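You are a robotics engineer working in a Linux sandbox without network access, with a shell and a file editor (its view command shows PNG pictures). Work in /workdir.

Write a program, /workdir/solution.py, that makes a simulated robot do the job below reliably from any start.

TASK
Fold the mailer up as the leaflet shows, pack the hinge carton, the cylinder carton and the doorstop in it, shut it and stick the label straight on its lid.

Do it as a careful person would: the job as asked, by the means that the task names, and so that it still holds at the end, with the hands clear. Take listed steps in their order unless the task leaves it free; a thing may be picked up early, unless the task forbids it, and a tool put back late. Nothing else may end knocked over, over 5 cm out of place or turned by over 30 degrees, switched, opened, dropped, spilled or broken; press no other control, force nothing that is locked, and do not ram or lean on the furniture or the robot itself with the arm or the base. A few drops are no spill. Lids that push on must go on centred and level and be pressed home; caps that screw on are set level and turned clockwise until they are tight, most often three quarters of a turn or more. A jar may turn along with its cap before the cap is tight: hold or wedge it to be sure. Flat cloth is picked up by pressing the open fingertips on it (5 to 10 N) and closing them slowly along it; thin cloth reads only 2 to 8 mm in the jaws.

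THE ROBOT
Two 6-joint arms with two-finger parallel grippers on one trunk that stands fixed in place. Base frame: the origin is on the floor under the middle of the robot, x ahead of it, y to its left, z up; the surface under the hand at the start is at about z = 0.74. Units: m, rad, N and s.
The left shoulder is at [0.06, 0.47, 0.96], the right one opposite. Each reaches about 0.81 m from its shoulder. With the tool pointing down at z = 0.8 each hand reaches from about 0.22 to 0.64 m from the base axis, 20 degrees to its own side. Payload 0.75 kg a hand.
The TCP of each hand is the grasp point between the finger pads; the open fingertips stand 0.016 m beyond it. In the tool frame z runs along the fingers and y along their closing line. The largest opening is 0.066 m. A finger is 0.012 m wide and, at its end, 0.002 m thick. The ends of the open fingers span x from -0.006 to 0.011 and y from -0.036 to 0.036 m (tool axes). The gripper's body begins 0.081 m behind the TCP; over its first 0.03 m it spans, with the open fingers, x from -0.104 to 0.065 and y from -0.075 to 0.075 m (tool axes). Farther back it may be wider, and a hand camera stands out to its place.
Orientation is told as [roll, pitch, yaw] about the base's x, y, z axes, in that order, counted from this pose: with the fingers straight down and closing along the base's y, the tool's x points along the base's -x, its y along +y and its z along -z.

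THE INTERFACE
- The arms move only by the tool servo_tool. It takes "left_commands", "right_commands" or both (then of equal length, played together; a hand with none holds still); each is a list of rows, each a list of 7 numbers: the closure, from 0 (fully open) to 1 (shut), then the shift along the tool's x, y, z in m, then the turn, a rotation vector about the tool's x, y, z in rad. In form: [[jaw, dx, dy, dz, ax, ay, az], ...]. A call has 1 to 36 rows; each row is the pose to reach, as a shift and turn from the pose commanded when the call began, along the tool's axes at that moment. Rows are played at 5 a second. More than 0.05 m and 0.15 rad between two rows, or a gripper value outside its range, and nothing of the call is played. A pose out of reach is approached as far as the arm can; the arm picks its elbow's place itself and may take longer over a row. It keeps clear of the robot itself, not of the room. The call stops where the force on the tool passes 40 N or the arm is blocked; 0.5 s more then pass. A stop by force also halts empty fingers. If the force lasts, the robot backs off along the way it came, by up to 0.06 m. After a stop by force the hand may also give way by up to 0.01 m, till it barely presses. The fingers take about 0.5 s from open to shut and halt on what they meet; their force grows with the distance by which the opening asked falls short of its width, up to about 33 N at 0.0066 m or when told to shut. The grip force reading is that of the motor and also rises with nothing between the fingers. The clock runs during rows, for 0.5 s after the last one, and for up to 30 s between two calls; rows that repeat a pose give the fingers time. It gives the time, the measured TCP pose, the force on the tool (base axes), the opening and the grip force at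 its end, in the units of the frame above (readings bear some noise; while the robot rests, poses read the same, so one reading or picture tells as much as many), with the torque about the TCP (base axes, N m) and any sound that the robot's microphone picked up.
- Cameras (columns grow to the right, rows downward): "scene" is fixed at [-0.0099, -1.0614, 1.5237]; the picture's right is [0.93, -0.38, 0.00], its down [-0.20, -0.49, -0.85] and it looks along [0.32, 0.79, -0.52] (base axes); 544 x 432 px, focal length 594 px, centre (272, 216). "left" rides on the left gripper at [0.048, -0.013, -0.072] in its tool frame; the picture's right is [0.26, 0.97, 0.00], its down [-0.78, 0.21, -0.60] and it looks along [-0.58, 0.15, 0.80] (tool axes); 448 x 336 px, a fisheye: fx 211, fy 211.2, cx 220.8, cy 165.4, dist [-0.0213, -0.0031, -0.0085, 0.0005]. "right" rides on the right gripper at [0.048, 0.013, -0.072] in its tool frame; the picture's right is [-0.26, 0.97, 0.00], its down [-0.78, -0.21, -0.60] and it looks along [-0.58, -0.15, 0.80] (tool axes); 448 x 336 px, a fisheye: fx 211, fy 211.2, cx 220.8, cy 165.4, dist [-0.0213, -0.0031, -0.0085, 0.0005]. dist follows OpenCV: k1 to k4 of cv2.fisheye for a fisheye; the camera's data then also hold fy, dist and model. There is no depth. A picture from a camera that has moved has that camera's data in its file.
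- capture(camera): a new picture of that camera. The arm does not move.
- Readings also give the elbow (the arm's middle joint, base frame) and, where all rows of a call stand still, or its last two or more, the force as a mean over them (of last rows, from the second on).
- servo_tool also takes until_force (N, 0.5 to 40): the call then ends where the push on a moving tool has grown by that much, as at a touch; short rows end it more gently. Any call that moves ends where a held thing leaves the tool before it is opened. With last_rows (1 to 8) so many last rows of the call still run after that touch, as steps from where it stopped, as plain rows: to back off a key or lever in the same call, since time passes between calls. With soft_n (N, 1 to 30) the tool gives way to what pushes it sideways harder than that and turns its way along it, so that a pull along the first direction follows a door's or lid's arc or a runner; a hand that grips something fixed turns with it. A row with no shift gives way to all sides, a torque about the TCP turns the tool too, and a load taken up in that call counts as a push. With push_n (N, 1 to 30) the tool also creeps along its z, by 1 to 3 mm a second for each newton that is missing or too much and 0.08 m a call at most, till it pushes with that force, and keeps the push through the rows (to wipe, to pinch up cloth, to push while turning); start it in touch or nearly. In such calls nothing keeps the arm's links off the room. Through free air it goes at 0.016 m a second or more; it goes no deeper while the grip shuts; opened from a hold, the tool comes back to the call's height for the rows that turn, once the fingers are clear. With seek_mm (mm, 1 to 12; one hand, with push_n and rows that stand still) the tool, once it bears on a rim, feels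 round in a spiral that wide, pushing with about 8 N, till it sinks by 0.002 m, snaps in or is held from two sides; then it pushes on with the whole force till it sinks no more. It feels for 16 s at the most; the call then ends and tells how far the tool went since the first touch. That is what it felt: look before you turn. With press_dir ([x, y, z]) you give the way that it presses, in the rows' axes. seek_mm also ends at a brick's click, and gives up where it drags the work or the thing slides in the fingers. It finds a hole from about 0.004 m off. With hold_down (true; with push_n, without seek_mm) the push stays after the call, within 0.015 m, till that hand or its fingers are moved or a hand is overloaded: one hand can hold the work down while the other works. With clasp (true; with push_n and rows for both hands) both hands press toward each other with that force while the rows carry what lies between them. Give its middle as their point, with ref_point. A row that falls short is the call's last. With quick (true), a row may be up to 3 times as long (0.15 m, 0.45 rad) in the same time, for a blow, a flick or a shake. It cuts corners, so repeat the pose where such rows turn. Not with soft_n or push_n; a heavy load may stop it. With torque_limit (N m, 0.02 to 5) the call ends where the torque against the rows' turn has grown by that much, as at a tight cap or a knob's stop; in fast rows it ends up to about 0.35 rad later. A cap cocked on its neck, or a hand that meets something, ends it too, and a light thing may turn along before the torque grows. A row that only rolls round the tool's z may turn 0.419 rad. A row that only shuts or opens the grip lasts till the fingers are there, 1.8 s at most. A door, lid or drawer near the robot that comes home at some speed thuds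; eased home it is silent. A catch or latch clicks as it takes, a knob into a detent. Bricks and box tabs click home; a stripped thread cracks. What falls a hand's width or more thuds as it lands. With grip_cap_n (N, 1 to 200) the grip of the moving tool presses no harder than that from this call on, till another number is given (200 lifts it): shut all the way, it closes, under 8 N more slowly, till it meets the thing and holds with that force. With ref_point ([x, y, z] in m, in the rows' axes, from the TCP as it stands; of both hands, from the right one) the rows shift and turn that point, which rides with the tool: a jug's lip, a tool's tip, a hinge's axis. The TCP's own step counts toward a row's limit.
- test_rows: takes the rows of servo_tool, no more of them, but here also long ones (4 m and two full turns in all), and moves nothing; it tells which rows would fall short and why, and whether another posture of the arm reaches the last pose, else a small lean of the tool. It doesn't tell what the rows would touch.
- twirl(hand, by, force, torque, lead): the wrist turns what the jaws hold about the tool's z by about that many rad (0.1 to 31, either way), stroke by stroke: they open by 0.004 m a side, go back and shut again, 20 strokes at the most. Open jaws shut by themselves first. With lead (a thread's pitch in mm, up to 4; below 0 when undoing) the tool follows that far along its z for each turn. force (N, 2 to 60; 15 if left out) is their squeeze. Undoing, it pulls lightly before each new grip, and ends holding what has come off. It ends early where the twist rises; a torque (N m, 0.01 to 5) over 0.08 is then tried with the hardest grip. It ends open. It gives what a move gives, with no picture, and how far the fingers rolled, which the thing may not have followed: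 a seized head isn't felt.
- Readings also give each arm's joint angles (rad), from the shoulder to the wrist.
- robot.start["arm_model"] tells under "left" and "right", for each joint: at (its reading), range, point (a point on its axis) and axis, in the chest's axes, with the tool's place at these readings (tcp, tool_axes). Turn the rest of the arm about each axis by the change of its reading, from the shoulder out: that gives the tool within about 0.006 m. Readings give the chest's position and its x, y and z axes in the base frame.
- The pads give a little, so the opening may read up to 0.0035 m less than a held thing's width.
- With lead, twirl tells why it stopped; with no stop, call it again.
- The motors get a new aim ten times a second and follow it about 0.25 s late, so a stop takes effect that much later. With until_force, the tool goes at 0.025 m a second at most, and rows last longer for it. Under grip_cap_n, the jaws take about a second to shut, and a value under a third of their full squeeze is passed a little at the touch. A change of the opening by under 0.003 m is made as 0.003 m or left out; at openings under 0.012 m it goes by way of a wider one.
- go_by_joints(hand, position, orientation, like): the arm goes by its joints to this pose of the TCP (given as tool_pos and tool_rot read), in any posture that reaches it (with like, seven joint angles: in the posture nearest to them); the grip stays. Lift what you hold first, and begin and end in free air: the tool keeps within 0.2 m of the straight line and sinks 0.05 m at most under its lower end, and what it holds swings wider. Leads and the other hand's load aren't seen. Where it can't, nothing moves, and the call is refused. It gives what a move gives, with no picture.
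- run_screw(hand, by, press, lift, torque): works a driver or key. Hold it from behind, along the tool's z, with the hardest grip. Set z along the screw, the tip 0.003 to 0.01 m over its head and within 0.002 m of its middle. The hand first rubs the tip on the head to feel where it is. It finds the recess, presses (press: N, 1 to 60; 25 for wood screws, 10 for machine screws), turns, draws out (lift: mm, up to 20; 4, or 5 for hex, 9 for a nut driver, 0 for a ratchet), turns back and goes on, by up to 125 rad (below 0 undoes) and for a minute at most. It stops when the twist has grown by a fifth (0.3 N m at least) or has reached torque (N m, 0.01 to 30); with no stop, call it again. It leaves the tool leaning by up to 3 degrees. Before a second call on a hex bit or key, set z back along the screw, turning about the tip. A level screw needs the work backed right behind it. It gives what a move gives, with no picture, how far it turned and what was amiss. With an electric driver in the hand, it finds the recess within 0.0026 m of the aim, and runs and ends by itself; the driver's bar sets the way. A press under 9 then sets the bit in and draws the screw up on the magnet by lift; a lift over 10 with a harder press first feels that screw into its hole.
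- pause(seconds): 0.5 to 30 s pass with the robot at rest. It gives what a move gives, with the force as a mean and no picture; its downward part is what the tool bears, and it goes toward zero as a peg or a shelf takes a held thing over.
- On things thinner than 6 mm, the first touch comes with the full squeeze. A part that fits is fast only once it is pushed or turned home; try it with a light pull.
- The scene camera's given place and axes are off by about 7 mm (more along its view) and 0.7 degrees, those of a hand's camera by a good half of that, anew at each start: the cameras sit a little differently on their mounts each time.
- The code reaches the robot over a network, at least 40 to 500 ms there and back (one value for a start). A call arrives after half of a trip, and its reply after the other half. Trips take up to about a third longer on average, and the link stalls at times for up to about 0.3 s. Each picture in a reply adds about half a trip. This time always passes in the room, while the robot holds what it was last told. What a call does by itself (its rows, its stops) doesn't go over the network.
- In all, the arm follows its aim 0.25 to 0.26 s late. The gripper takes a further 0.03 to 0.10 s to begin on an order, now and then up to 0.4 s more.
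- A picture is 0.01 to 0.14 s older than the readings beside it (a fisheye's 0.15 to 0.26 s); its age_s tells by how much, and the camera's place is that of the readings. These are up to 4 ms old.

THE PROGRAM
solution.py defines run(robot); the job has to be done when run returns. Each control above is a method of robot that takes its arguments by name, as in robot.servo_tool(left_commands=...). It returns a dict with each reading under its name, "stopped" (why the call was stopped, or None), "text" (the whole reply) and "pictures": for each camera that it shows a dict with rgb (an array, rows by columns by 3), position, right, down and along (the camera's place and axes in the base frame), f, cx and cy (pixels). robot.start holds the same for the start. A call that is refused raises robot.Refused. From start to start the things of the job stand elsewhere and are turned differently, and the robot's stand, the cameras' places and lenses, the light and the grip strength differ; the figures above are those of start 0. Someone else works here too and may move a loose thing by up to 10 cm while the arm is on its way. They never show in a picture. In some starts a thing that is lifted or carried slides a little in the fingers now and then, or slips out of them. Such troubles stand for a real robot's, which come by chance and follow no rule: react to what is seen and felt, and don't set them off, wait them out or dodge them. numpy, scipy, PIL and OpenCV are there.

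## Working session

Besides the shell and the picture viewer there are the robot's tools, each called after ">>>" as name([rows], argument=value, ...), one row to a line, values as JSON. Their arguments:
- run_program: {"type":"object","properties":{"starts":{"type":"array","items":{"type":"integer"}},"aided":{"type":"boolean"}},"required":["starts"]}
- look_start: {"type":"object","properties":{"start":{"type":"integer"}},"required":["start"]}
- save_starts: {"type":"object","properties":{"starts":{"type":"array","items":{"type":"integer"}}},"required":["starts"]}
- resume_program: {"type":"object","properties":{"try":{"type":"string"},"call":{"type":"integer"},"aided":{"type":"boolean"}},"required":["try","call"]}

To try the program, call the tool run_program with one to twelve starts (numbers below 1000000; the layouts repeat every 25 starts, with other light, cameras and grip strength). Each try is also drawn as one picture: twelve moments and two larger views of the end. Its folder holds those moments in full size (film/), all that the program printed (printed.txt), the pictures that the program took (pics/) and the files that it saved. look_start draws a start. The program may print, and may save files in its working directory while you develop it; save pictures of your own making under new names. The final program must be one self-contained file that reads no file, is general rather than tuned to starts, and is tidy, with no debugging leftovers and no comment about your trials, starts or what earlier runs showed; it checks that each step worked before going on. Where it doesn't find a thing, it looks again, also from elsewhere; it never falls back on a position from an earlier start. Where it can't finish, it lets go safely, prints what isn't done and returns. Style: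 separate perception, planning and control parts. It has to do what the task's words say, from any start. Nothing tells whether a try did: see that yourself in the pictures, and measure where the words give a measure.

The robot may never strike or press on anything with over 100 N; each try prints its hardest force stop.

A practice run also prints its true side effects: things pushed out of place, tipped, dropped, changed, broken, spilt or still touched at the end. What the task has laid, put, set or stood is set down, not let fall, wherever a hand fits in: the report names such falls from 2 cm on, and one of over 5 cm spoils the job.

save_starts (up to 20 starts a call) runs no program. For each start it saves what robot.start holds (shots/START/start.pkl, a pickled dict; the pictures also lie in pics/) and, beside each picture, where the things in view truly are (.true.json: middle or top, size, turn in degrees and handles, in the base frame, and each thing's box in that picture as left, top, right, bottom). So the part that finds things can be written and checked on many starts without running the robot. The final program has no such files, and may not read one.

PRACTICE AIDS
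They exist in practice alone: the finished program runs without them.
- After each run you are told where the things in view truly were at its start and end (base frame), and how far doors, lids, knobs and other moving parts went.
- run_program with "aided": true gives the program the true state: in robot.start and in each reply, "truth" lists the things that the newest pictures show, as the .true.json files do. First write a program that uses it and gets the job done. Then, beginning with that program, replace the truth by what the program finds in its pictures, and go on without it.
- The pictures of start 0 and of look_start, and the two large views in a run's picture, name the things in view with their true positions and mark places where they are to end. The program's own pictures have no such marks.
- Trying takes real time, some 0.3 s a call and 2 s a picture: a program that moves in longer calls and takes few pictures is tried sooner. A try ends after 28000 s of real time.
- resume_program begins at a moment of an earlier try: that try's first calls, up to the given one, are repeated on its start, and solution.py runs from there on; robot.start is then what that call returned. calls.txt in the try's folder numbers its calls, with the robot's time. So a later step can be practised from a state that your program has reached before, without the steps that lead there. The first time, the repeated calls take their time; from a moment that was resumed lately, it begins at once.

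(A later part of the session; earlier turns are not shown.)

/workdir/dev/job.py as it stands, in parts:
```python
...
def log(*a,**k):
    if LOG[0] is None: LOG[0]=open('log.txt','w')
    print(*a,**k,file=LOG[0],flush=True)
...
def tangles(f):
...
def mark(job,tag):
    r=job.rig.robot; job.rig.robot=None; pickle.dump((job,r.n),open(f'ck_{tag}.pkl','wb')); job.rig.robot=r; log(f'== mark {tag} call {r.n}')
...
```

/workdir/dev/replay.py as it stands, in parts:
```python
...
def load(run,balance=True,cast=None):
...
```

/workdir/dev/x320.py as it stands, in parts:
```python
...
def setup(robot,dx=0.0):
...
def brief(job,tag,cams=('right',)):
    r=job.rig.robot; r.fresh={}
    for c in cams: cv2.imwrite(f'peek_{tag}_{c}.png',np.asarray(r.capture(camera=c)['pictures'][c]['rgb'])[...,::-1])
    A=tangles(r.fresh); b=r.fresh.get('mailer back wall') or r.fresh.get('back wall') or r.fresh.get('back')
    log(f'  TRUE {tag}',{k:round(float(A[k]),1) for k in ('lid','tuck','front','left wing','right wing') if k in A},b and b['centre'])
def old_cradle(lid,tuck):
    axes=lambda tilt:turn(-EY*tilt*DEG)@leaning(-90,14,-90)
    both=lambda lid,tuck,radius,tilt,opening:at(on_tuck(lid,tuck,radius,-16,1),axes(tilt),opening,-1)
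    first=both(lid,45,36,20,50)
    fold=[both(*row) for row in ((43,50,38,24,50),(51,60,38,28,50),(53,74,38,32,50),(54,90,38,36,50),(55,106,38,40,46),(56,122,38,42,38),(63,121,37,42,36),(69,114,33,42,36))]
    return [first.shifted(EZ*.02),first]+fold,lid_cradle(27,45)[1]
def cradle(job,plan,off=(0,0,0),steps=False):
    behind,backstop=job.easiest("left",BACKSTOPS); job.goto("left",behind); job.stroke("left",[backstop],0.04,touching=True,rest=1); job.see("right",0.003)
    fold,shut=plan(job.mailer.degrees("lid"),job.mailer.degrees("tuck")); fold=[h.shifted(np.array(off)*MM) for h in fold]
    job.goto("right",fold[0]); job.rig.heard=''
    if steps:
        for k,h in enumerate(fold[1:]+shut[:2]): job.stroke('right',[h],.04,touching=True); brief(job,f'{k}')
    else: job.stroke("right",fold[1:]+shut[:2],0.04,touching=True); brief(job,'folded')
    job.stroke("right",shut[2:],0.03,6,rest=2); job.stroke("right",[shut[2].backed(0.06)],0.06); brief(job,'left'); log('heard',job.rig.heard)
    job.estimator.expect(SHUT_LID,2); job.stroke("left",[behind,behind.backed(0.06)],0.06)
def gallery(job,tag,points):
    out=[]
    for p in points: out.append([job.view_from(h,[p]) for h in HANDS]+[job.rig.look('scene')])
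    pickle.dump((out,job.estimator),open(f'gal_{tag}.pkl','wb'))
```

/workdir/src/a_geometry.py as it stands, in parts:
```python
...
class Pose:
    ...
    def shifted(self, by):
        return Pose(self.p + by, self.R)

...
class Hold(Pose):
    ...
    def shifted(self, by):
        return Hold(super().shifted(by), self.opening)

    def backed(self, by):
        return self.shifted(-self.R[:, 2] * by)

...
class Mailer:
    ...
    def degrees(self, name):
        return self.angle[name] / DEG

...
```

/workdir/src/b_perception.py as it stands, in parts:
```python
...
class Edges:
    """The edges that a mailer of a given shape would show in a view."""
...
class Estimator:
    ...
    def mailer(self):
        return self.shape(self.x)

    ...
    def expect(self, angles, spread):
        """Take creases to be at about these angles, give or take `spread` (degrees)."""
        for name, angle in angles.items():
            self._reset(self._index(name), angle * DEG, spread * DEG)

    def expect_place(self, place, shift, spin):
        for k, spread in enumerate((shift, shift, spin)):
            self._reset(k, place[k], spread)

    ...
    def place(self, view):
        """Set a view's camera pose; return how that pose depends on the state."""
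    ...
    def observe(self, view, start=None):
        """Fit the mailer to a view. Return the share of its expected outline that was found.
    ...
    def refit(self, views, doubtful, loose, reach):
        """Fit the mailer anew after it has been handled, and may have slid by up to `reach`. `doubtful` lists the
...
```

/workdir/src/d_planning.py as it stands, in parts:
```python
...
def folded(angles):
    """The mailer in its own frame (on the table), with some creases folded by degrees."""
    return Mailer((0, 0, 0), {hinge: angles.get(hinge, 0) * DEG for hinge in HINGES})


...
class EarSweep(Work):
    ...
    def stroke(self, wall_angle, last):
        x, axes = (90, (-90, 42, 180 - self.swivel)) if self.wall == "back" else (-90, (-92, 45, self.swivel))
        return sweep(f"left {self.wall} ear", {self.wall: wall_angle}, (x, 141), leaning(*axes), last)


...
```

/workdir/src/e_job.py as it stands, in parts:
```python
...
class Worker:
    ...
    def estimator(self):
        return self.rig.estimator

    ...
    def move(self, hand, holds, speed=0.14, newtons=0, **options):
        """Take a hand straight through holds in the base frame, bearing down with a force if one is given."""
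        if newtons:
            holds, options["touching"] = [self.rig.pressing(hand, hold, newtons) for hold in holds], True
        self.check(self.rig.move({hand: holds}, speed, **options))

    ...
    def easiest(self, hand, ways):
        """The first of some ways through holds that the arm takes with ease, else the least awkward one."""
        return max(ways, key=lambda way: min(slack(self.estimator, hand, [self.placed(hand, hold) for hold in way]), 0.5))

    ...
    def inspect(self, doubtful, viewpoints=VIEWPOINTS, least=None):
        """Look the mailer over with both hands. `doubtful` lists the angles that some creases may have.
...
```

```bash
cd /workdir && grep -v idle runs/110_start320/log.txt | cut -c1-200; cat runs/110_start320/printed.txt | tail
```

```text
  [27]  lr 0.78 0.78 [356.  14.  -1.] d[ 0. -0.  0.] lid=27 tuck=42 Lw=87 Rw=86
    29  l at[67. 28. 27.] off[ 2. -0. -6.] o54.0 Fz-5
  [30]  r 0.77 [355.  15.  -0.] d[ 0.  1. -0.] lid=27 tuck=42 Lw=87 Rw=86
    32  r at[-45.  18.  79.] off[1. 2. 4.] o38.5 Fz3
  TRUE folded {'lid': 79.2, 'tuck': 98.4, 'front': 89.2, 'left wing': 88.8, 'right wing': 88.8} [0.417, 0.016, 0.773]
    34  r at[-45.  18.  66.] off[2. 2. 4.] o38.5 Fz4
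  TRUE left {'lid': 91.1, 'tuck': 88.5, 'front': 89.3, 'left wing': 89.1, 'right wing': 89.1} [0.417, 0.016, 0.773]
heard 
== mark open call 64
  [70]  lr 0.87 0.88 [355.  15.  -0.] lid=86/91 tuck=89 Lw=89 Rw=89
    72  l at[68. 29. 31.] off[ 3.  1. -2.] o54.0 Fz-6
  [73]  r 0.83 [355.  16.  -0.] lid=86/91 tuck=89 Lw=89 Rw=89
    75  r at[-42.  18.  84.] off[0. 2. 3.] o40.3 Fz4
  TRUE 0 {'lid': 91.1, 'tuck': 88.5, 'front': 89.3, 'left wing': 89.1, 'right wing': 89.1} [0.416, 0.016, 0.773]
    77  r at[-46.  17.  76.] off[0. 1. 1.] o40.3 Fz1
  TRUE 1 {'lid': 91.1, 'tuck': 88.5, 'front': 89.3, 'left wing': 89.1, 'right wing': 89.1} [0.416, 0.016, 0.773]
    79  r at[-47.  17.  65.] off[1. 1. 3.] o40.3 Fz1
  TRUE left {'lid': 91.2, 'tuck': 88.4, 'front': 89.3, 'left wing': 89.1, 'right wing': 89.1} [0.416, 0.016, 0.773]
heard 
```

```bash
cd /workdir && cat > solution.py <<'E'
import sys; sys.path.insert(0,'/workdir/dev')
from x320 import *
def run(robot):
    job=setup(robot,-.007); rig=job.rig
    here=rig.tip('right'); log(np.round(here.p*1e3,1))
    for k in range(2):
        job.move('right',[here.shifted(np.array([-.02,-.03,.05]))]); log(np.round(rig.tip('right').p*1e3,1))
        job.move('right',[here],rest=1); log(np.round(rig.tip('right').p*1e3,1))
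    fold,shut=old_cradle(27,45)
    job.stroke("right",fold[1:]+shut[:2],0.04,touching=True); brief(job,'folded')
    job.stroke("right",shut[2:],0.03,6,rest=2); job.stroke("right",[shut[2].backed(0.06)],0.06); brief(job,'left')
    behind,backstop=job.easiest("left",BACKSTOPS); job.stroke("left",[behind,behind.backed(0.06)],0.06)
    job.estimator.expect_place(np.array([.356,.015,0]),.003,.02)
    job.estimator.expect({'lid':50,'tuck':43},6)
    gallery(job,'open',VIEWPOINTS+[TUCK_VIEW]); mark(job,'open')
    job.inspect({'lid':np.arange(37,95,5),'tuck':np.arange(32,100,5)},[TUCK_VIEW])
    if job.mailer.degrees('lid')<80: cradle(job,lid_cradle,steps=True)
E
```

```text
(no output)
```

>>> resume_program(try="103_start320", call=482, aided=true)

```text
start 320: the program ran to its end; ended at 1030 s after 43 calls; force stops 0; side effects: none; picture: runs/111_start320/film.png
truly, at the start (base frame, m): mailer middle [0.316, 0.049, 0.741], turned -76.0 degrees; hinge carton middle [0.299, 0.436, 0.749], turned -178.0 degrees; mailer inside top [0.32, 0.05, 0.743], turned -76.0 degrees; cylinder carton middle [0.606, 0.296, 0.75], turned -104.0 degrees; doorstop middle [0.389, 0.311, 0.75], turned -89.0 degrees; label middle [0.463, -0.264, 0.815], turned -81.0 degrees; mailer right outer wall middle [0.348, -0.082, 0.741], turned to 0.0 degrees (shut 90.0, open 0.0); mailer back wall middle [0.407, 0.071, 0.741], turned to -0.0 degrees (shut 90.0, open 0.0); mailer right back ear middle [0.435, -0.053, 0.741], turned to 0.0 degrees (shut 90.0, open 0.0); mailer right wall top middle [0.356, -0.116, 0.741], turned to 0.0 degrees (shut 90.0, open 0.0); mailer front wall middle [0.226, 0.027, 0.741], turned to 0.0 degrees (shut 90.0, open 0.0);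 mailer right front ear middle [0.257, -0.096, 0.741], turned to -0.0 degrees (shut 90.0, open 0.0); mailer right inner wall middle [0.364, -0.149, 0.741], turned to 0.0 degrees (shut 90.0, open 0.0); mailer lid middle [0.495, 0.092, 0.741], turned to -0.0 degrees (shut 90.0, open 0.0); mailer right lid wing middle [0.523, -0.02, 0.741], turned to 0.0 degrees (shut 90.0, open 0.0); mailer left outer wall middle [0.284, 0.18, 0.741], turned to 0.0 degrees (shut 90.0, open 0.0)
truly, at the end (base frame, m): label middle [0.463, -0.264, 0.815], turned -81.0 degrees; mailer right wall top middle [0.357, -0.084, 0.805], turned to 80.2 degrees (shut 90.0, open 0.0); mailer left wall top middle [0.358, 0.116, 0.805], turned to 80.3 degrees (shut 90.0, open 0.0); mailer right lid wing middle [0.358, -0.076, 0.779], turned to 89.1 degrees (shut 90.0, open 0.0); mailer right inner wall middle [0.357, -0.08, 0.775], turned to 99.0 degrees (shut 90.0, open 0.0); mailer right outer wall middle [0.357, -0.087, 0.773], turned to 89.6 degrees (shut 90.0, open 0.0); mailer left lid wing middle [0.359, 0.109, 0.779], turned to 89.1 degrees (shut 90.0, open 0.0); mailer left inner wall middle [0.358, 0.113, 0.775], turned to 99.0 degrees (shut 90.0, open 0.0); mailer left outer wall middle [0.358, 0.12, 0.773], turned to 89.6 degrees (shut 90.0, open 0.0); mailer lid middle [0.358, 0.016, 0.802], turned to 91.3 degrees (shut 90.0, open 0.0); mailer front wall middle [0.296, 0.017, 0.773], turned to 89.3 degrees (shut 90.0, open 0.0); label feeder middle [0.506, -0.257, 0.777], turned -81.0 degrees
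truly, parts that move: mailer right outer wall turns from 90 (shut) to 0 (open) degrees: 0 at the start, 0 to 89.6 on the way, 89.6 at the end; mailer back wall turns from 90 (shut) to 0 (open) degrees: -0 at the start, -0 to 91.1 on the way, 91 at the end; mailer right back ear turns from 90 (shut) to 0 (open) degrees: 0 at the start, 0 to 0 on the way, 0 at the end; mailer right wall top turns from 90 (shut) to 0 (open) degrees: 0 at the start, 0 to 80.2 on the way, 80.2 at the end; mailer front wall turns from 90 (shut) to 0 (open) degrees: 0 at the start, 0 to 89.4 on the way, 89.3 at the end; mailer right front ear turns from 90 (shut) to 0 (open) degrees: -0 at the start, -0 to 89.6 on the way, 89.6 at the end; mailer right inner wall turns from 90 (shut) to 0 (open) degrees: 0 at the start, 0 to 99 on the way, 99 at the end; mailer lid turns from 90 (shut) to 0 (open) degrees: -0 at the start, -0 to 91.3 on the way, 91.3 at the end
```

```bash
cd /workdir && grep -v idle runs/111_start320/log.txt | cut -c1-200; cat runs/111_start320/printed.txt | tail
```

```text
[348.6  31.7 954.3]
    22  r at[-17. -11. 249.] off[  2.   1. -15.] o50.0 Fz2
[330.5   2.5 989.4]
[348.4  31.3 940.4]
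    24  r at[-16. -11. 251.] off[  3.   1. -13.] o50.0 Fz3
[332.    2.7 990.9]
[348.4  33.5 940.5]
    26  r at[-44.  15.  66.] off[  3.  -1. -10.] o40.0 Fz2
  TRUE folded {'lid': 88.1, 'tuck': 91.5, 'front': 89.4, 'left wing': 89.0, 'right wing': 89.0} [0.419, 0.016, 0.773]
    28  r at[-42.  15.  64.] off[ 5. -1.  2.] o38.9 Fz14
  TRUE left {'lid': 91.3, 'tuck': 88.3, 'front': 89.3, 'left wing': 89.1, 'right wing': 89.1} [0.419, 0.016, 0.773]
== mark open call 58
  [64]  lr 0.78 0.79 [358.  15.  -1.] lid=92 tuck=87? Lw=86/89 Rw=86/89
```

```bash
cd /workdir && sed -i 's/fold=\[h.shifted(np.array(off)\*MM) for h in fold\]/fold,shut=[[h.shifted(np.array(off)*MM) for h in w] for w in (fold,shut[:2])]; shut+=plan(27,45)[1][2:]/' dev/x320.py && cat > solution.py <<'E'
import sys; sys.path.insert(0,'/workdir/dev')
from x320 import *
def run(robot):
    job=setup(robot)
    job.inspect({},[TUCK_VIEW])
    cradle(job,old_cradle,(-9,0,4))
    job.estimator.expect({'lid':50,'tuck':43},6)
    gallery(job,'open',VIEWPOINTS+[TUCK_VIEW]); mark(job,'open')
    job.inspect({'lid':np.arange(37,95,5),'tuck':np.arange(32,100,5)},[TUCK_VIEW])
    if job.mailer.degrees('lid')<80: cradle(job,lid_cradle)
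E
```

```text
(no output)
```

>>> resume_program(try="103_start320", call=478, aided=true)

```text
start 320: the program ran to its end; ended at 1055 s after 59 calls; force stops 0; side effects: none; picture: runs/112_start320/film.png
truly, at the start (base frame, m): mailer middle [0.316, 0.049, 0.741], turned -76.0 degrees; hinge carton middle [0.299, 0.436, 0.749], turned -178.0 degrees; mailer inside top [0.32, 0.05, 0.743], turned -76.0 degrees; cylinder carton middle [0.606, 0.296, 0.75], turned -104.0 degrees; doorstop middle [0.389, 0.311, 0.75], turned -89.0 degrees; label middle [0.463, -0.264, 0.815], turned -81.0 degrees; mailer right outer wall middle [0.348, -0.082, 0.741], turned to 0.0 degrees (shut 90.0, open 0.0); mailer back wall middle [0.407, 0.071, 0.741], turned to -0.0 degrees (shut 90.0, open 0.0); mailer right back ear middle [0.435, -0.053, 0.741], turned to 0.0 degrees (shut 90.0, open 0.0); mailer right wall top middle [0.356, -0.116, 0.741], turned to 0.0 degrees (shut 90.0, open 0.0); mailer front wall middle [0.226, 0.027, 0.741], turned to 0.0 degrees (shut 90.0, open 0.0); mailer right front ear middle [0.257, -0.096, 0.741], turned to -0.0 degrees (shut 90.0, open 0.0); mailer right inner wall middle [0.364, -0.149, 0.741], turned to 0.0 degrees (shut 90.0, open 0.0); mailer lid middle [0.495, 0.092, 0.741], turned to -0.0 degrees (shut 90.0, open 0.0); mailer right lid wing middle [0.523, -0.02, 0.741], turned to 0.0 degrees (shut 90.0, open 0.0); mailer left outer wall middle [0.284, 0.18, 0.741], turned to 0.0 degrees (shut 90.0, open 0.0)
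truly, at the end (base frame, m): mailer middle [0.358, 0.016, 0.741], turned -90.0 degrees; hinge carton middle [0.361, 0.07, 0.752], turned -2.0 degrees; mailer inside top [0.362, 0.016, 0.743], turned -90.0 degrees; cylinder carton middle [0.359, -0.044, 0.753], turned 3.0 degrees; doorstop middle [0.362, 0.01, 0.753], turned 91.0 degrees; label middle [0.463, -0.264, 0.815], turned -81.0 degrees; mailer tuck flap middle [0.288, 0.016, 0.861], turned to 42.3 degrees (shut 90.0, open 0.0); mailer lid middle [0.367, 0.016, 0.836], turned to 57.5 degrees (shut 90.0, open 0.0); mailer back wall middle [0.419, 0.016, 0.773], turned to 91.2 degrees (shut 90.0, open 0.0); mailer front wall middle [0.297, 0.016, 0.773], turned to 90.3 degrees (shut 90.0, open 0.0); mailer left wall top middle [0.358, 0.116, 0.805], turned to 80.3 degrees (shut 90.0, open 0.0); mailer left lid wing middle [0.354, 0.109, 0.816], turned to 88.3 degrees (shut 90.0, open 0.0); mailer right lid wing middle [0.354, -0.077, 0.816], turned to 88.3 degrees (shut 90.0, open 0.0); mailer left outer wall middle [0.358, 0.119, 0.773], turned to 89.6 degrees (shut 90.0, open 0.0); mailer right wall top middle [0.358, -0.084, 0.805], turned to 80.2 degrees (shut 90.0, open 0.0); mailer right inner wall middle [0.358, -0.081, 0.775], turned to 99.0 degrees (shut 90.0, open 0.0)
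truly, parts that move: mailer right outer wall turns from 90 (shut) to 0 (open) degrees: 0 at the start, 0 to 89.6 on the way, 89.6 at the end; mailer back wall turns from 90 (shut) to 0 (open) degrees: -0 at the start, -0 to 91.2 on the way, 91.2 at the end; mailer right back ear turns from 90 (shut) to 0 (open) degrees: 0 at the start, 0 to 0 on the way, 0 at the end; mailer right wall top turns from 90 (shut) to 0 (open) degrees: 0 at the start, 0 to 80.2 on the way, 80.2 at the end; mailer front wall turns from 90 (shut) to 0 (open) degrees: 0 at the start, 0 to 90.3 on the way, 90.3 at the end; mailer right front ear turns from 90 (shut) to 0 (open) degrees: -0 at the start, -0 to -0 on the way, -0 at the end; mailer right inner wall turns from 90 (shut) to 0 (open) degrees: 0 at the start, 0 to 99 on the way, 99 at the end; mailer lid turns from 90 (shut) to 0 (open) degrees: -0 at the start, -0 to 86.6 on the way, 57.5 at the end
```

```bash
cd /workdir && grep -v idle runs/112_start320/log.txt | cut -c1-200; cat runs/112_start320/printed.txt | tail
```

```text
  [27]  lr 0.79 0.80 [357.  14.  -1.] d[ 1. -0.  0.] lid=27 tuck=41 Lw=87 Rw=86
    29  l at[67. 27. 27.] off[ 2. -1. -6.] o54.0 Fz-4
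  [30]  r 0.78 [355.  15.  -1.] d[-1.  1. -1.] lid=27 tuck=42 Lw=87 Rw=86
    32  r at[-54.  19.  83.] off[2. 3. 4.] o40.3 Fz2
  TRUE folded {'lid': 78.1, 'tuck': 51.1, 'front': 89.3, 'left wing': 88.8, 'right wing': 88.8} [0.417, 0.016, 0.773]
    34  r at[-48.  21.  71.] off[-1.  5. 10.] o39.2 Fz10
  TRUE left {'lid': 59.1, 'tuck': 41.0, 'front': 90.2, 'left wing': 88.3, 'right wing': 88.3} [0.417, 0.016, 0.773]
heard 
== mark open call 64
  [70]  lr 0.88 0.89 [355.  15.  -1.] d[-1. -1.  0.] lid=50 tuck=40 Lw=88 Rw=88
    72  l at[69. 28. 31.] off[ 4.  0. -2.] o54.0 Fz-5
  [73]  r 0.88 [355.  16.  -1.] d[-1.  0. -1.] lid=50 tuck=40 Lw=88 Rw=88
    75  r at[-45.  17.  77.] off[1. 1. 2.] o40.0 Fz2
  TRUE folded {'lid': 80.7, 'tuck': 51.1, 'front': 90.2, 'left wing': 88.8, 'right wing': 88.8} [0.42, 0.015, 0.773]
    77  r at[-46.  19.  72.] off[ 1.  3. 10.] o39.2 Fz9
  TRUE left {'lid': 57.9, 'tuck': 42.2, 'front': 90.3, 'left wing': 88.3, 'right wing': 88.3} [0.419, 0.016, 0.773]
heard 
```

```bash
cd /workdir
cat > tmp/gal.py <<'E'
import sys; sys.path.insert(0,'/workdir/dev')
from replay import *
G,e=pickle.load(open('/workdir/runs/112_start320/gal_open.pkl','rb')); rows=[]
e.expect_place(np.array([.356,.016,0]),.002,.01)
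for V in G:
    T={}
    for v in V: T.update(v.truth)
    A=tangles(T); print({k:A.get(k) for k in ('lid','tuck','left wing','back')}); r=[]
    for v in V:
        e.place(v); im=cv2.resize(np.ascontiguousarray(np.asarray(v.rgb).clip(0,255).astype(np.uint8)[...,::-1]),None,fx=2,fy=2); ed=Edges(e.mailer.folded({'lid':A['lid'],'tuck':A['tuck']}),v)
        for p in ed.pixels: cv2.circle(im,(int(p[0]*2),int(p[1]*2)),1,(0,0,255),-1)
        c=(ed.pixels.mean(0)*2).astype(int); r.append(np.pad(im,((300,300),(300,300),(0,0)))[c[1]+110:c[1]+490,c[0]+70:c[0]+530])
    rows.append(np.hstack(r))
cv2.imwrite('/workdir/tmp/v.png',np.vstack(rows))
E
python tmp/gal.py
```

```text
{'lid': 49.1, 'tuck': 41.1, 'left wing': 88.0, 'back': 91.2}
{'lid': 49.1, 'tuck': 41.1, 'left wing': 88.0, 'back': 91.2}
{'lid': 49.1, 'tuck': 41.1, 'left wing': 88.0, 'back': None}
{'lid': 49.1, 'tuck': 41.1, 'left wing': 88.0, 'back': None}
```

View /workdir/tmp/v.png

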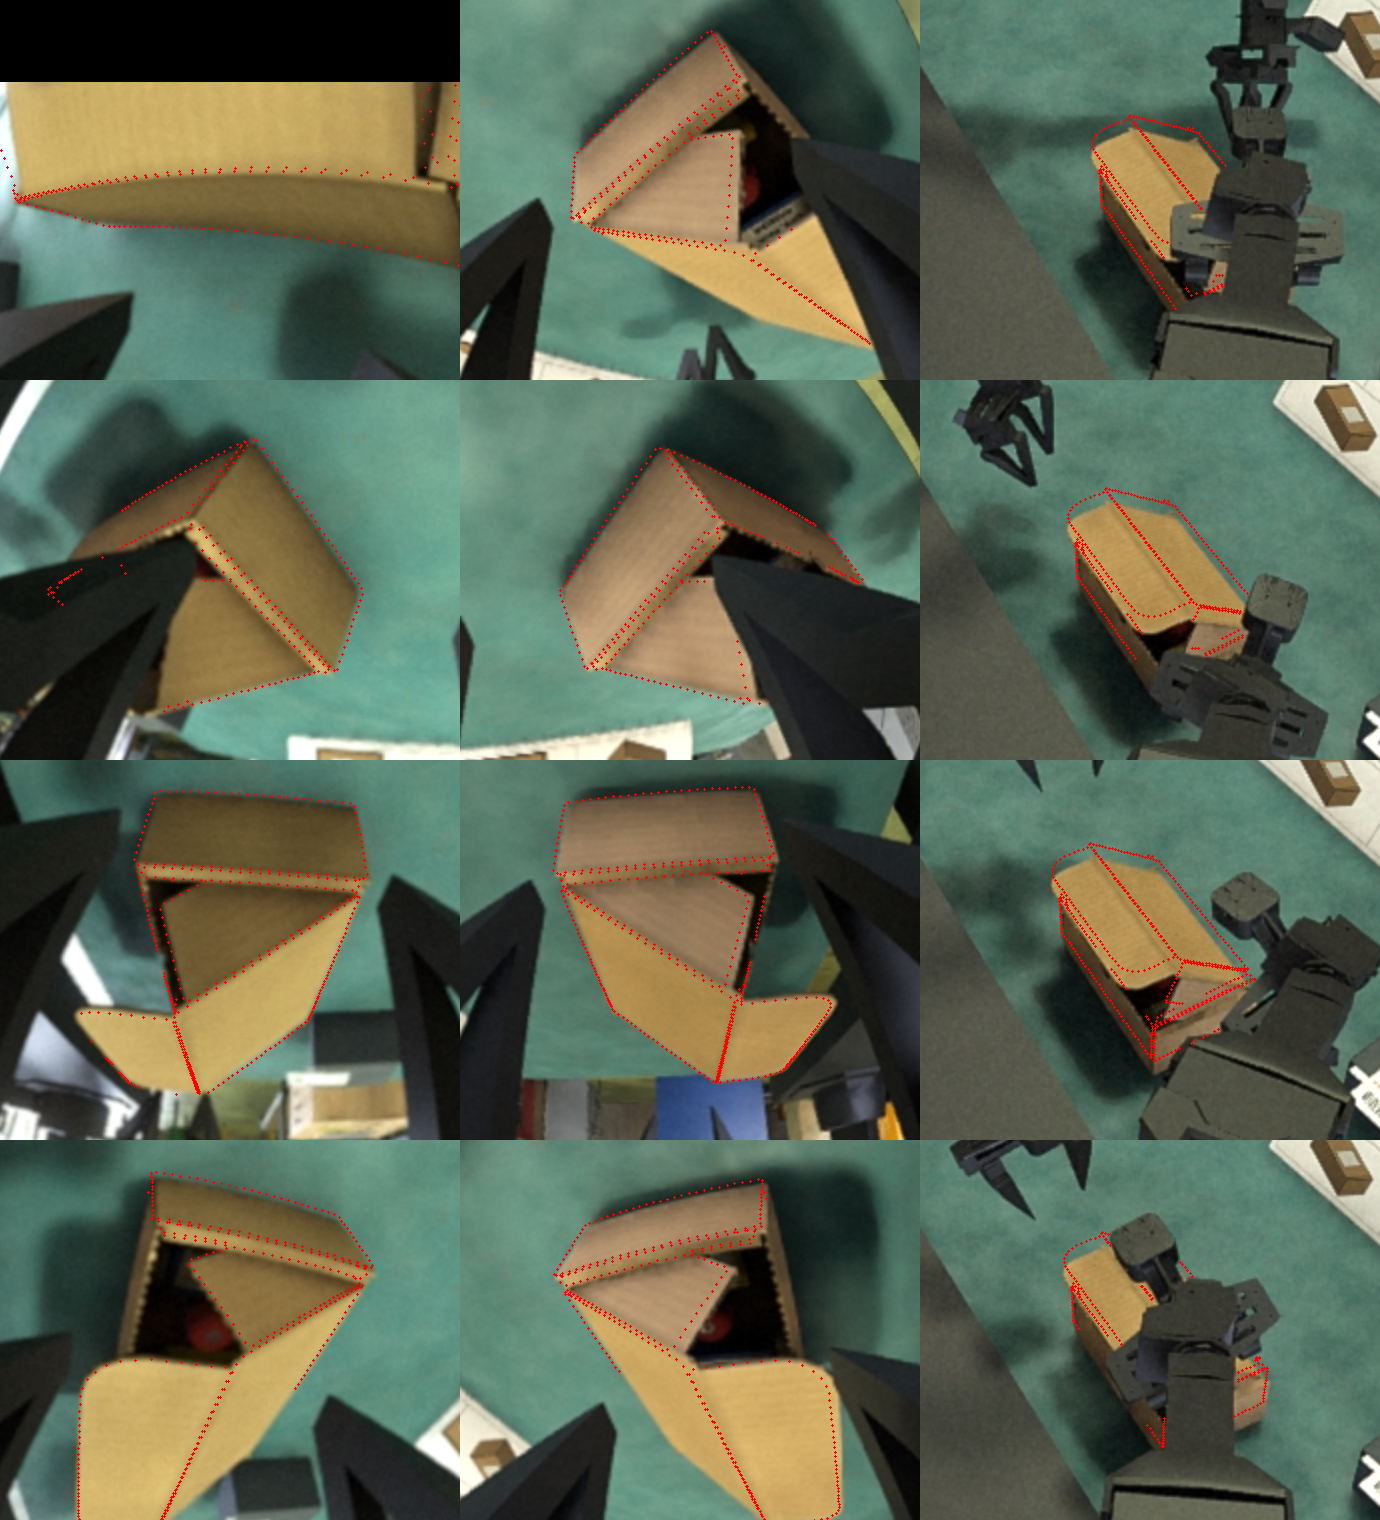

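```bash
cd /workdir && cat > solution.py <<'E'
import sys; sys.path.insert(0,'/workdir/dev')
from x320 import *
def run(robot):
    job=setup(robot)
    job.inspect({},[TUCK_VIEW])
    cradle(job,old_cradle,(-9,0,4),steps=True)
    for f in glob.glob('peek_*'): os.rename(f,'a'+f)
    job.estimator.expect({'lid':91,'tuck':89},6)
    job.inspect({'lid':np.arange(17,95,5),'tuck':np.arange(32,100,5)},VIEWPOINTS[2:])
    if job.mailer.degrees('lid')<80: cradle(job,lid_cradle,steps=True)
E
```

```text
(no output)
```

>>> resume_program(try="103_start320", call=478, aided=true)

```text
start 320: the program ran to its end; ended at 1053 s after 74 calls; force stops 0; side effects: none; picture: runs/113_start320/film.png
truly, at the start (base frame, m): mailer middle [0.316, 0.049, 0.741], turned -76.0 degrees; hinge carton middle [0.299, 0.436, 0.749], turned -178.0 degrees; mailer inside top [0.32, 0.05, 0.743], turned -76.0 degrees; cylinder carton middle [0.606, 0.296, 0.75], turned -104.0 degrees; doorstop middle [0.389, 0.311, 0.75], turned -89.0 degrees; label middle [0.463, -0.264, 0.815], turned -81.0 degrees; mailer right outer wall middle [0.348, -0.082, 0.741], turned to 0.0 degrees (shut 90.0, open 0.0); mailer back wall middle [0.407, 0.071, 0.741], turned to -0.0 degrees (shut 90.0, open 0.0); mailer right back ear middle [0.435, -0.053, 0.741], turned to 0.0 degrees (shut 90.0, open 0.0); mailer right wall top middle [0.356, -0.116, 0.741], turned to 0.0 degrees (shut 90.0, open 0.0); mailer front wall middle [0.226, 0.027, 0.741], turned to 0.0 degrees (shut 90.0, open 0.0); mailer right front ear middle [0.257, -0.096, 0.741], turned to -0.0 degrees (shut 90.0, open 0.0); mailer right inner wall middle [0.364, -0.149, 0.741], turned to 0.0 degrees (shut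 90.0, open 0.0); mailer lid middle [0.495, 0.092, 0.741], turned to -0.0 degrees (shut 90.0, open 0.0); mailer right lid wing middle [0.523, -0.02, 0.741], turned to 0.0 degrees (shut 90.0, open 0.0); mailer left outer wall middle [0.284, 0.18, 0.741], turned to 0.0 degrees (shut 90.0, open 0.0)
truly, at the end (base frame, m): label middle [0.463, -0.264, 0.815], turned -81.0 degrees; mailer lid middle [0.358, 0.014, 0.803], turned to 91.1 degrees (shut 90.0, open 0.0); mailer back wall middle [0.419, 0.014, 0.773], turned to 90.6 degrees (shut 90.0, open 0.0); mailer tuck flap middle [0.299, 0.013, 0.773], turned to 88.5 degrees (shut 90.0, open 0.0); mailer front wall middle [0.296, 0.013, 0.773], turned to 89.8 degrees (shut 90.0, open 0.0); mailer left wall top middle [0.357, 0.114, 0.805], turned to 80.3 degrees (shut 90.0, open 0.0); mailer left lid wing middle [0.358, 0.106, 0.779], turned to 89.1 degrees (shut 90.0, open 0.0); mailer left inner wall middle [0.357, 0.11, 0.775], turned to 99.0 degrees (shut 90.0, open 0.0); mailer left outer wall middle [0.357, 0.117, 0.773], turned to 89.6 degrees (shut 90.0, open 0.0); mailer right wall top middle [0.358, -0.087, 0.805], turned to 80.2 degrees (shut 90.0, open 0.0); mailer right lid wing middle [0.358, -0.079, 0.779], turned to 89.1 degrees (shut 90.0, open 0.0); mailer right front ear middle [0.324, -0.087, 0.772], turned to 89.6 degrees (shut 90.0, open 0.0); mailer right inner wall middle [0.358, -0.083, 0.775], turned to 99.0 degrees (shut 90.0, open 0.0); mailer right outer wall middle [0.358, -0.09, 0.773], turned to 89.6 degrees (shut 90.0, open 0.0); leaflet middle [0.785, 0.071, 0.873], turned -85.0 degrees; label feeder middle [0.506, -0.257, 0.777], turned -81.0 degrees
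truly, parts that move: mailer right outer wall turns from 90 (shut) to 0 (open) degrees: 0 at the start, 0 to 89.7 on the way, 89.6 at the end; mailer back wall turns from 90 (shut) to 0 (open) degrees: -0 at the start, -0 to 91.2 on the way, 90.6 at the end; mailer right back ear turns from 90 (shut) to 0 (open) degrees: 0 at the start, 0 to 0 on the way, 0 at the end; mailer right wall top turns from 90 (shut) to 0 (open) degrees: 0 at the start, 0 to 80.2 on the way, 80.2 at the end; mailer front wall turns from 90 (shut) to 0 (open) degrees: 0 at the start, 0 to 91.2 on the way, 89.8 at the end; mailer right front ear turns from 90 (shut) to 0 (open) degrees: -0 at the start, -0 to 89.6 on the way, 89.6 at the end; mailer right inner wall turns from 90 (shut) to 0 (open) degrees: 0 at the start, 0 to 99 on the way, 99 at the end; mailer lid turns from 90 (shut) to 0 (open) degrees: -0 at the start, -0 to 91.1 on the way, 91.1 at the end
```

```bash
cd /workdir && grep -v idle runs/113_start320/log.txt | sed "s/'front.*}//" | awk '/ r at/{printf "%s",$0; next}{print}' | cut -c1-200; cat runs/113_start320/printed.txt | tail; python -c "
import cv2,numpy as np
D='runs/113_start320/'
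a=[cv2.imread(D+f'apeek_{k}_right.png')[20:240,100:380] for k in range(0,6)]+[cv2.imread(D+f'peek_{k}_right.png')[20:240,100:380] for k in range(0,6)]
cv2.imwrite('tmp/v.png',np.vstack([np.hstack(a[:6]),np.hstack(a[6:])]))"
```

```text
  [27]  lr 0.79 0.80 [357.  14.  -1.] d[ 1. -0.  0.] lid=27 tuck=41 Lw=87 Rw=86
    29  l at[67. 28. 28.] off[ 2. -0. -5.] o54.0 Fz-4
  [30]  r 0.77 [355.  15.  -0.] d[-1.  1. -0.] lid=27 tuck=42 Lw=87 Rw=86
    32  r at[ -8.  15. 199.] off[ 2. -1.  1.] o50.0 Fz4  TRUE 0 {'lid': 26.7, 'tuck': 40.4,  [0.416, 0.014, 0.773]
    34  r at[-38.  16. 170.] off[4. 0. 1.] o50.0 Fz1  TRUE 1 {'lid': 41.4, 'tuck': 42.8,  [0.416, 0.014, 0.773]
    36  r at[-49.  16. 149.] off[3. 0. 3.] o50.0 Fz6  TRUE 2 {'lid': 48.3, 'tuck': 50.6,  [0.416, 0.014, 0.773]
    38  r at[-51.  17. 138.] off[1. 1. 3.] o50.0 Fz6  TRUE 3 {'lid': 50.7, 'tuck': 61.8,  [0.416, 0.014, 0.773]
    40  r at[-48.  18. 129.] off[-2.  2.  3.] o50.4 Fz5  TRUE 4 {'lid': 51.4, 'tuck': 75.9,  [0.416, 0.014, 0.773]
    42  r at[-44.  19. 123.] off[-3.  3.  4.] o47.5 Fz7  TRUE 5 {'lid': 52.2, 'tuck': 88.1,  [0.416, 0.015, 0.773]
    44  r at[-41.  21. 115.] off[-6.  5.  3.] o38.5 Fz6  TRUE 6 {'lid': 52.8, 'tuck': 100.7,  [0.417, 0.015, 0.773]
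    46  r at[-42.  21. 105.] off[-3.  5.  5.] o36.4 Fz8  TRUE 7 {'lid': 59.1, 'tuck': 104.1,  [0.417, 0.015, 0.773]
    48  r at[-44.  20.  98.] off[1. 4. 5.] o36.7 Fz8  TRUE 8 {'lid': 62.3, 'tuck': 101.6,  [0.417, 0.015, 0.773]
    50  r at[-52.  21.  93.] off[-1.  5.  8.] o40.7 Fz2  TRUE 9 {'lid': 67.9, 'tuck': 79.1,  [0.417, 0.015, 0.773]
    52  r at[-54.  18.  83.] off[2. 2. 3.] o39.6 Fz3  TRUE 10 {'lid': 78.1, 'tuck': 56.5,  [0.417, 0.015, 0.773]
    54  r at[-49.  19.  71.] off[-1.  3.  9.] o38.5 Fz10  TRUE left {'lid': 56.7, 'tuck': 46.4,  [0.417, 0.015, 0.773]
heard 
  [63]  lr 0.82 0.68 [356.  14.  -0.] lid=57/51 tuck=42/48 Lw=87 Rw=88
    65  l at[68. 28. 30.] off[ 3. -0. -3.] o55.1 Fz-6
  [66]  r 0.78 [357.  14.  -1.] lid=53 tuck=45/48 Lw=87 Rw=88
    68  r at[-39.  16. 152.] off[ 1. -0.  1.] o63.0 Fz3  TRUE 0 {'lid': 49.9, 'tuck': 48.3,  [0.417, 0.015, 0.773]
    70  r at[-54.  17. 111.] off[3. 1. 3.] o63.0 Fz5  TRUE 1 {'lid': 66.3, 'tuck': 56.3,  [0.417, 0.015, 0.773]
    72  r at[-55.  17.  83.] off[1. 1. 0.] o63.0 Fz4  TRUE 2 {'lid': 76.2, 'tuck': 64.1,  [0.417, 0.015, 0.773]
    74  r at[-51.  17.  75.] off[-1.  1.  1.] o63.4 Fz5  TRUE 3 {'lid': 79.3, 'tuck': 74.6,  [0.417, 0.015, 0.773]
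    76  r at[-47.  18.  73.] off[-6.  2. -1.] o63.4 Fz4  TRUE 4 {'lid': 79.4, 'tuck': 83.6,  [0.417, 0.015, 0.773]
    78  r at[-41.  19.  97.] off[-7.  3. -3.] o53.6 Fz-5  TRUE 5 {'lid': 70.9, 'tuck': 92.1,  [0.419, 0.015, 0.773]
    80  r at[-32.  20. 122.] off[-8.  4. -0.] o42.5 Fz-3  TRUE 6 {'lid': 56.6, 'tuck': 101.5,  [0.42, 0.016, 0.773]
    82  r at[-29.  22. 124.] off[-9.  6.  4.] o38.2 Fz4  TRUE 7 {'lid': 55.0, 'tuck': 108.0,  [0.42, 0.016, 0.773]
    84  r at[-34.  22. 106.] off[-8.  6.  2.] o38.2 Fz6  TRUE 8 {'lid': 64.7, 'tuck': 114.7,  [0.42, 0.016, 0.773]
    86  r at[-38.  20.  86.] off[-6.  4.  3.] o35.6 Fz4  TRUE 9 {'lid': 74.4, 'tuck': 113.8,  [0.42, 0.015, 0.773]
    88  r at[-41.  15.  79.] off[ 1. -1. -1.] o39.6 Fz-6  TRUE 10 {'lid': 75.4, 'tuck': 100.6,  [0.419, 0.014, 0.773]
    90  r at[-44.  17.  78.] off[2. 1. 3.] o39.6 Fz2  TRUE 11 {'lid': 80.5, 'tuck': 97.7,  [0.419, 0.014, 0.773]
    92  r at[-45.  17.  66.] off[2. 1. 4.] o39.6 Fz3  TRUE left {'lid': 91.1, 'tuck': 88.5,  [0.419, 0.014, 0.773]
heard 
```

View /workdir/tmp/v.png

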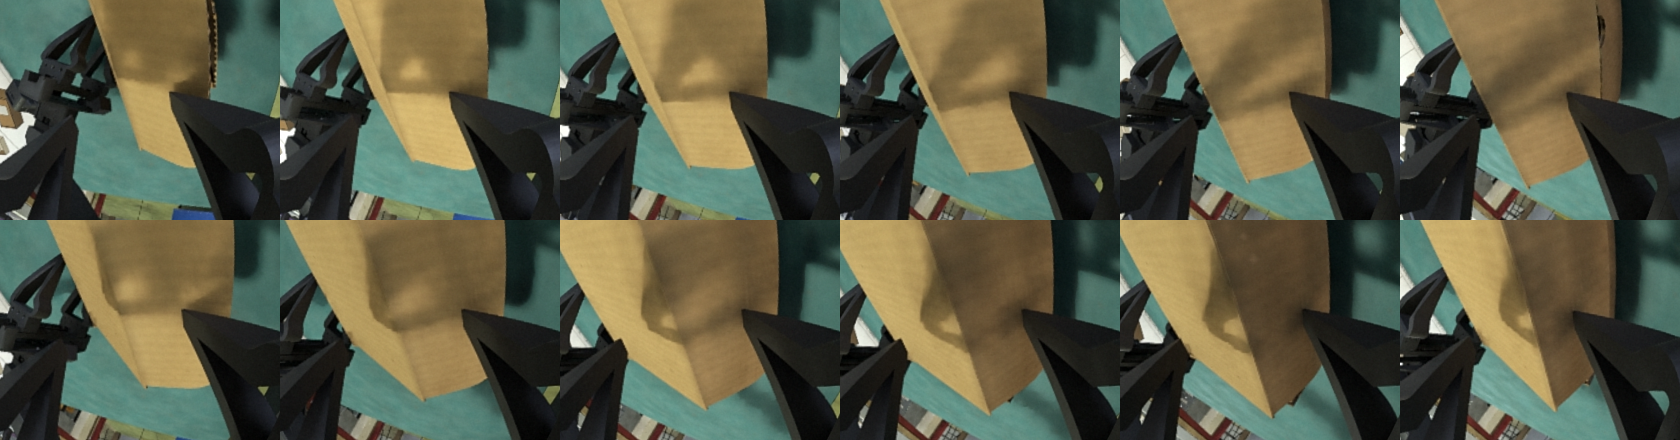

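```bash
cd /workdir
cat > tmp/gal2.py <<'E'
import sys; sys.path.insert(0,'/workdir/dev')
from replay import *
def span(a,b): return np.arange(min(a,b)-10,max(a,b)+15,5)
for f in ('112_start320/gal_open','109_start320/gal_shut','110_start320/gal_open','111_start320/gal_open'):
    G,e=pickle.load(open(f'/workdir/runs/{f}.pkl','rb')); x,P=e.x.copy(),e.P.copy(); out=[]
    for V in G:
        for l0 in (27,29.5):
            e.x,e.P=x.copy(),P.copy(); e.expect(SHUT_LID,2); e.expect({'lid':91,'tuck':89},6)
            s=e.refit(V[:2],{'lid':span(l0,91),'tuck':span(42,89)},['lid','tuck','left wing','right wing'],.012); m=e.mailer
            out.append(f"{s:.2f} {m.degrees('lid'):.0f}/{m.degrees('tuck'):.0f}")
    print(f,' | '.join(out),flush=True)
E
python tmp/gal2.py
```

```text
112_start320/gal_open 0.83 59/92 | 0.81 61/95 | 0.89 49/32 | 0.89 49/102 | 0.79 50/41 | 0.77 50/42 | 0.88 50/40 | 0.89 50/41
109_start320/gal_shut 0.84 86/89 | 0.84 86/89 | 0.85 94/83 | 0.88 107/74 | 0.83 84/87 | 0.83 84/87 | 0.87 86/89 | 0.80 93/83
110_start320/gal_open 0.81 86/89 | 0.81 86/89 | 0.86 94/84 | 0.87 106/73 | 0.82 84/87 | 0.83 84/87 | 0.87 86/89 | 0.80 93/83
111_start320/gal_open 0.79 86/89 | 0.81 86/89 | 0.84 93/84 | 0.85 93/84 | 0.82 84/87 | 0.83 84/87 | 0.79 92/87 | 0.88 86/89
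```

```bash
cd /workdir && sed -i "s/for l0 in (27,29.5):/for l0 in (0,):/; s/{'lid':span(l0,91),'tuck':span(42,89)}/{'lid':np.arange(21,92,5),'tuck':np.arange(39,110,5)}/" tmp/gal2.py && python tmp/gal2.py; cat > tmp/gal.py <<'E'
import sys; sys.path.insert(0,'/workdir/dev')
from replay import *
G,e=pickle.load(open('/workdir/runs/109_start320/gal_shut.pkl','rb')); rows=[]
e.expect(SHUT_LID,.5); V=G[2][:2]
for v in V: e.observe(v)
for a in ((91,89),(84,87)):
    r=[]
    for v in V:
        im=cv2.resize(np.ascontiguousarray(np.asarray(v.rgb).clip(0,255).astype(np.uint8)[...,::-1]),None,fx=4,fy=4); ed=Edges(e.mailer.folded({'lid':a[0],'tuck':a[1]}),v)
        for p in ed.pixels: cv2.circle(im,(int(p[0]*4+1.5),int(p[1]*4+1.5)),1,(0,0,255),-1)
        c=(ed.pixels.mean(0)*4).astype(int); r.append(np.pad(im,((300,300),(300,300),(0,0)))[c[1]+70:c[1]+590,c[0]:c[0]+600])
    rows.append(np.hstack(r))
cv2.imwrite('/workdir/tmp/v.png',np.vstack(rows))
E
python tmp/gal.py
```

```text
112_start320/gal_open 0.82 59/90 | 0.89 49/104 | 0.77 50/41 | 0.89 50/41
109_start320/gal_shut 0.84 86/89 | 0.83 93/84 | 0.84 84/89 | 0.87 86/89
110_start320/gal_open 0.81 86/90 | 0.83 94/84 | 0.84 84/89 | 0.87 86/89
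111_start320/gal_open 0.79 86/89 | 0.84 93/84 | 0.84 84/89 | 0.80 92/84
```

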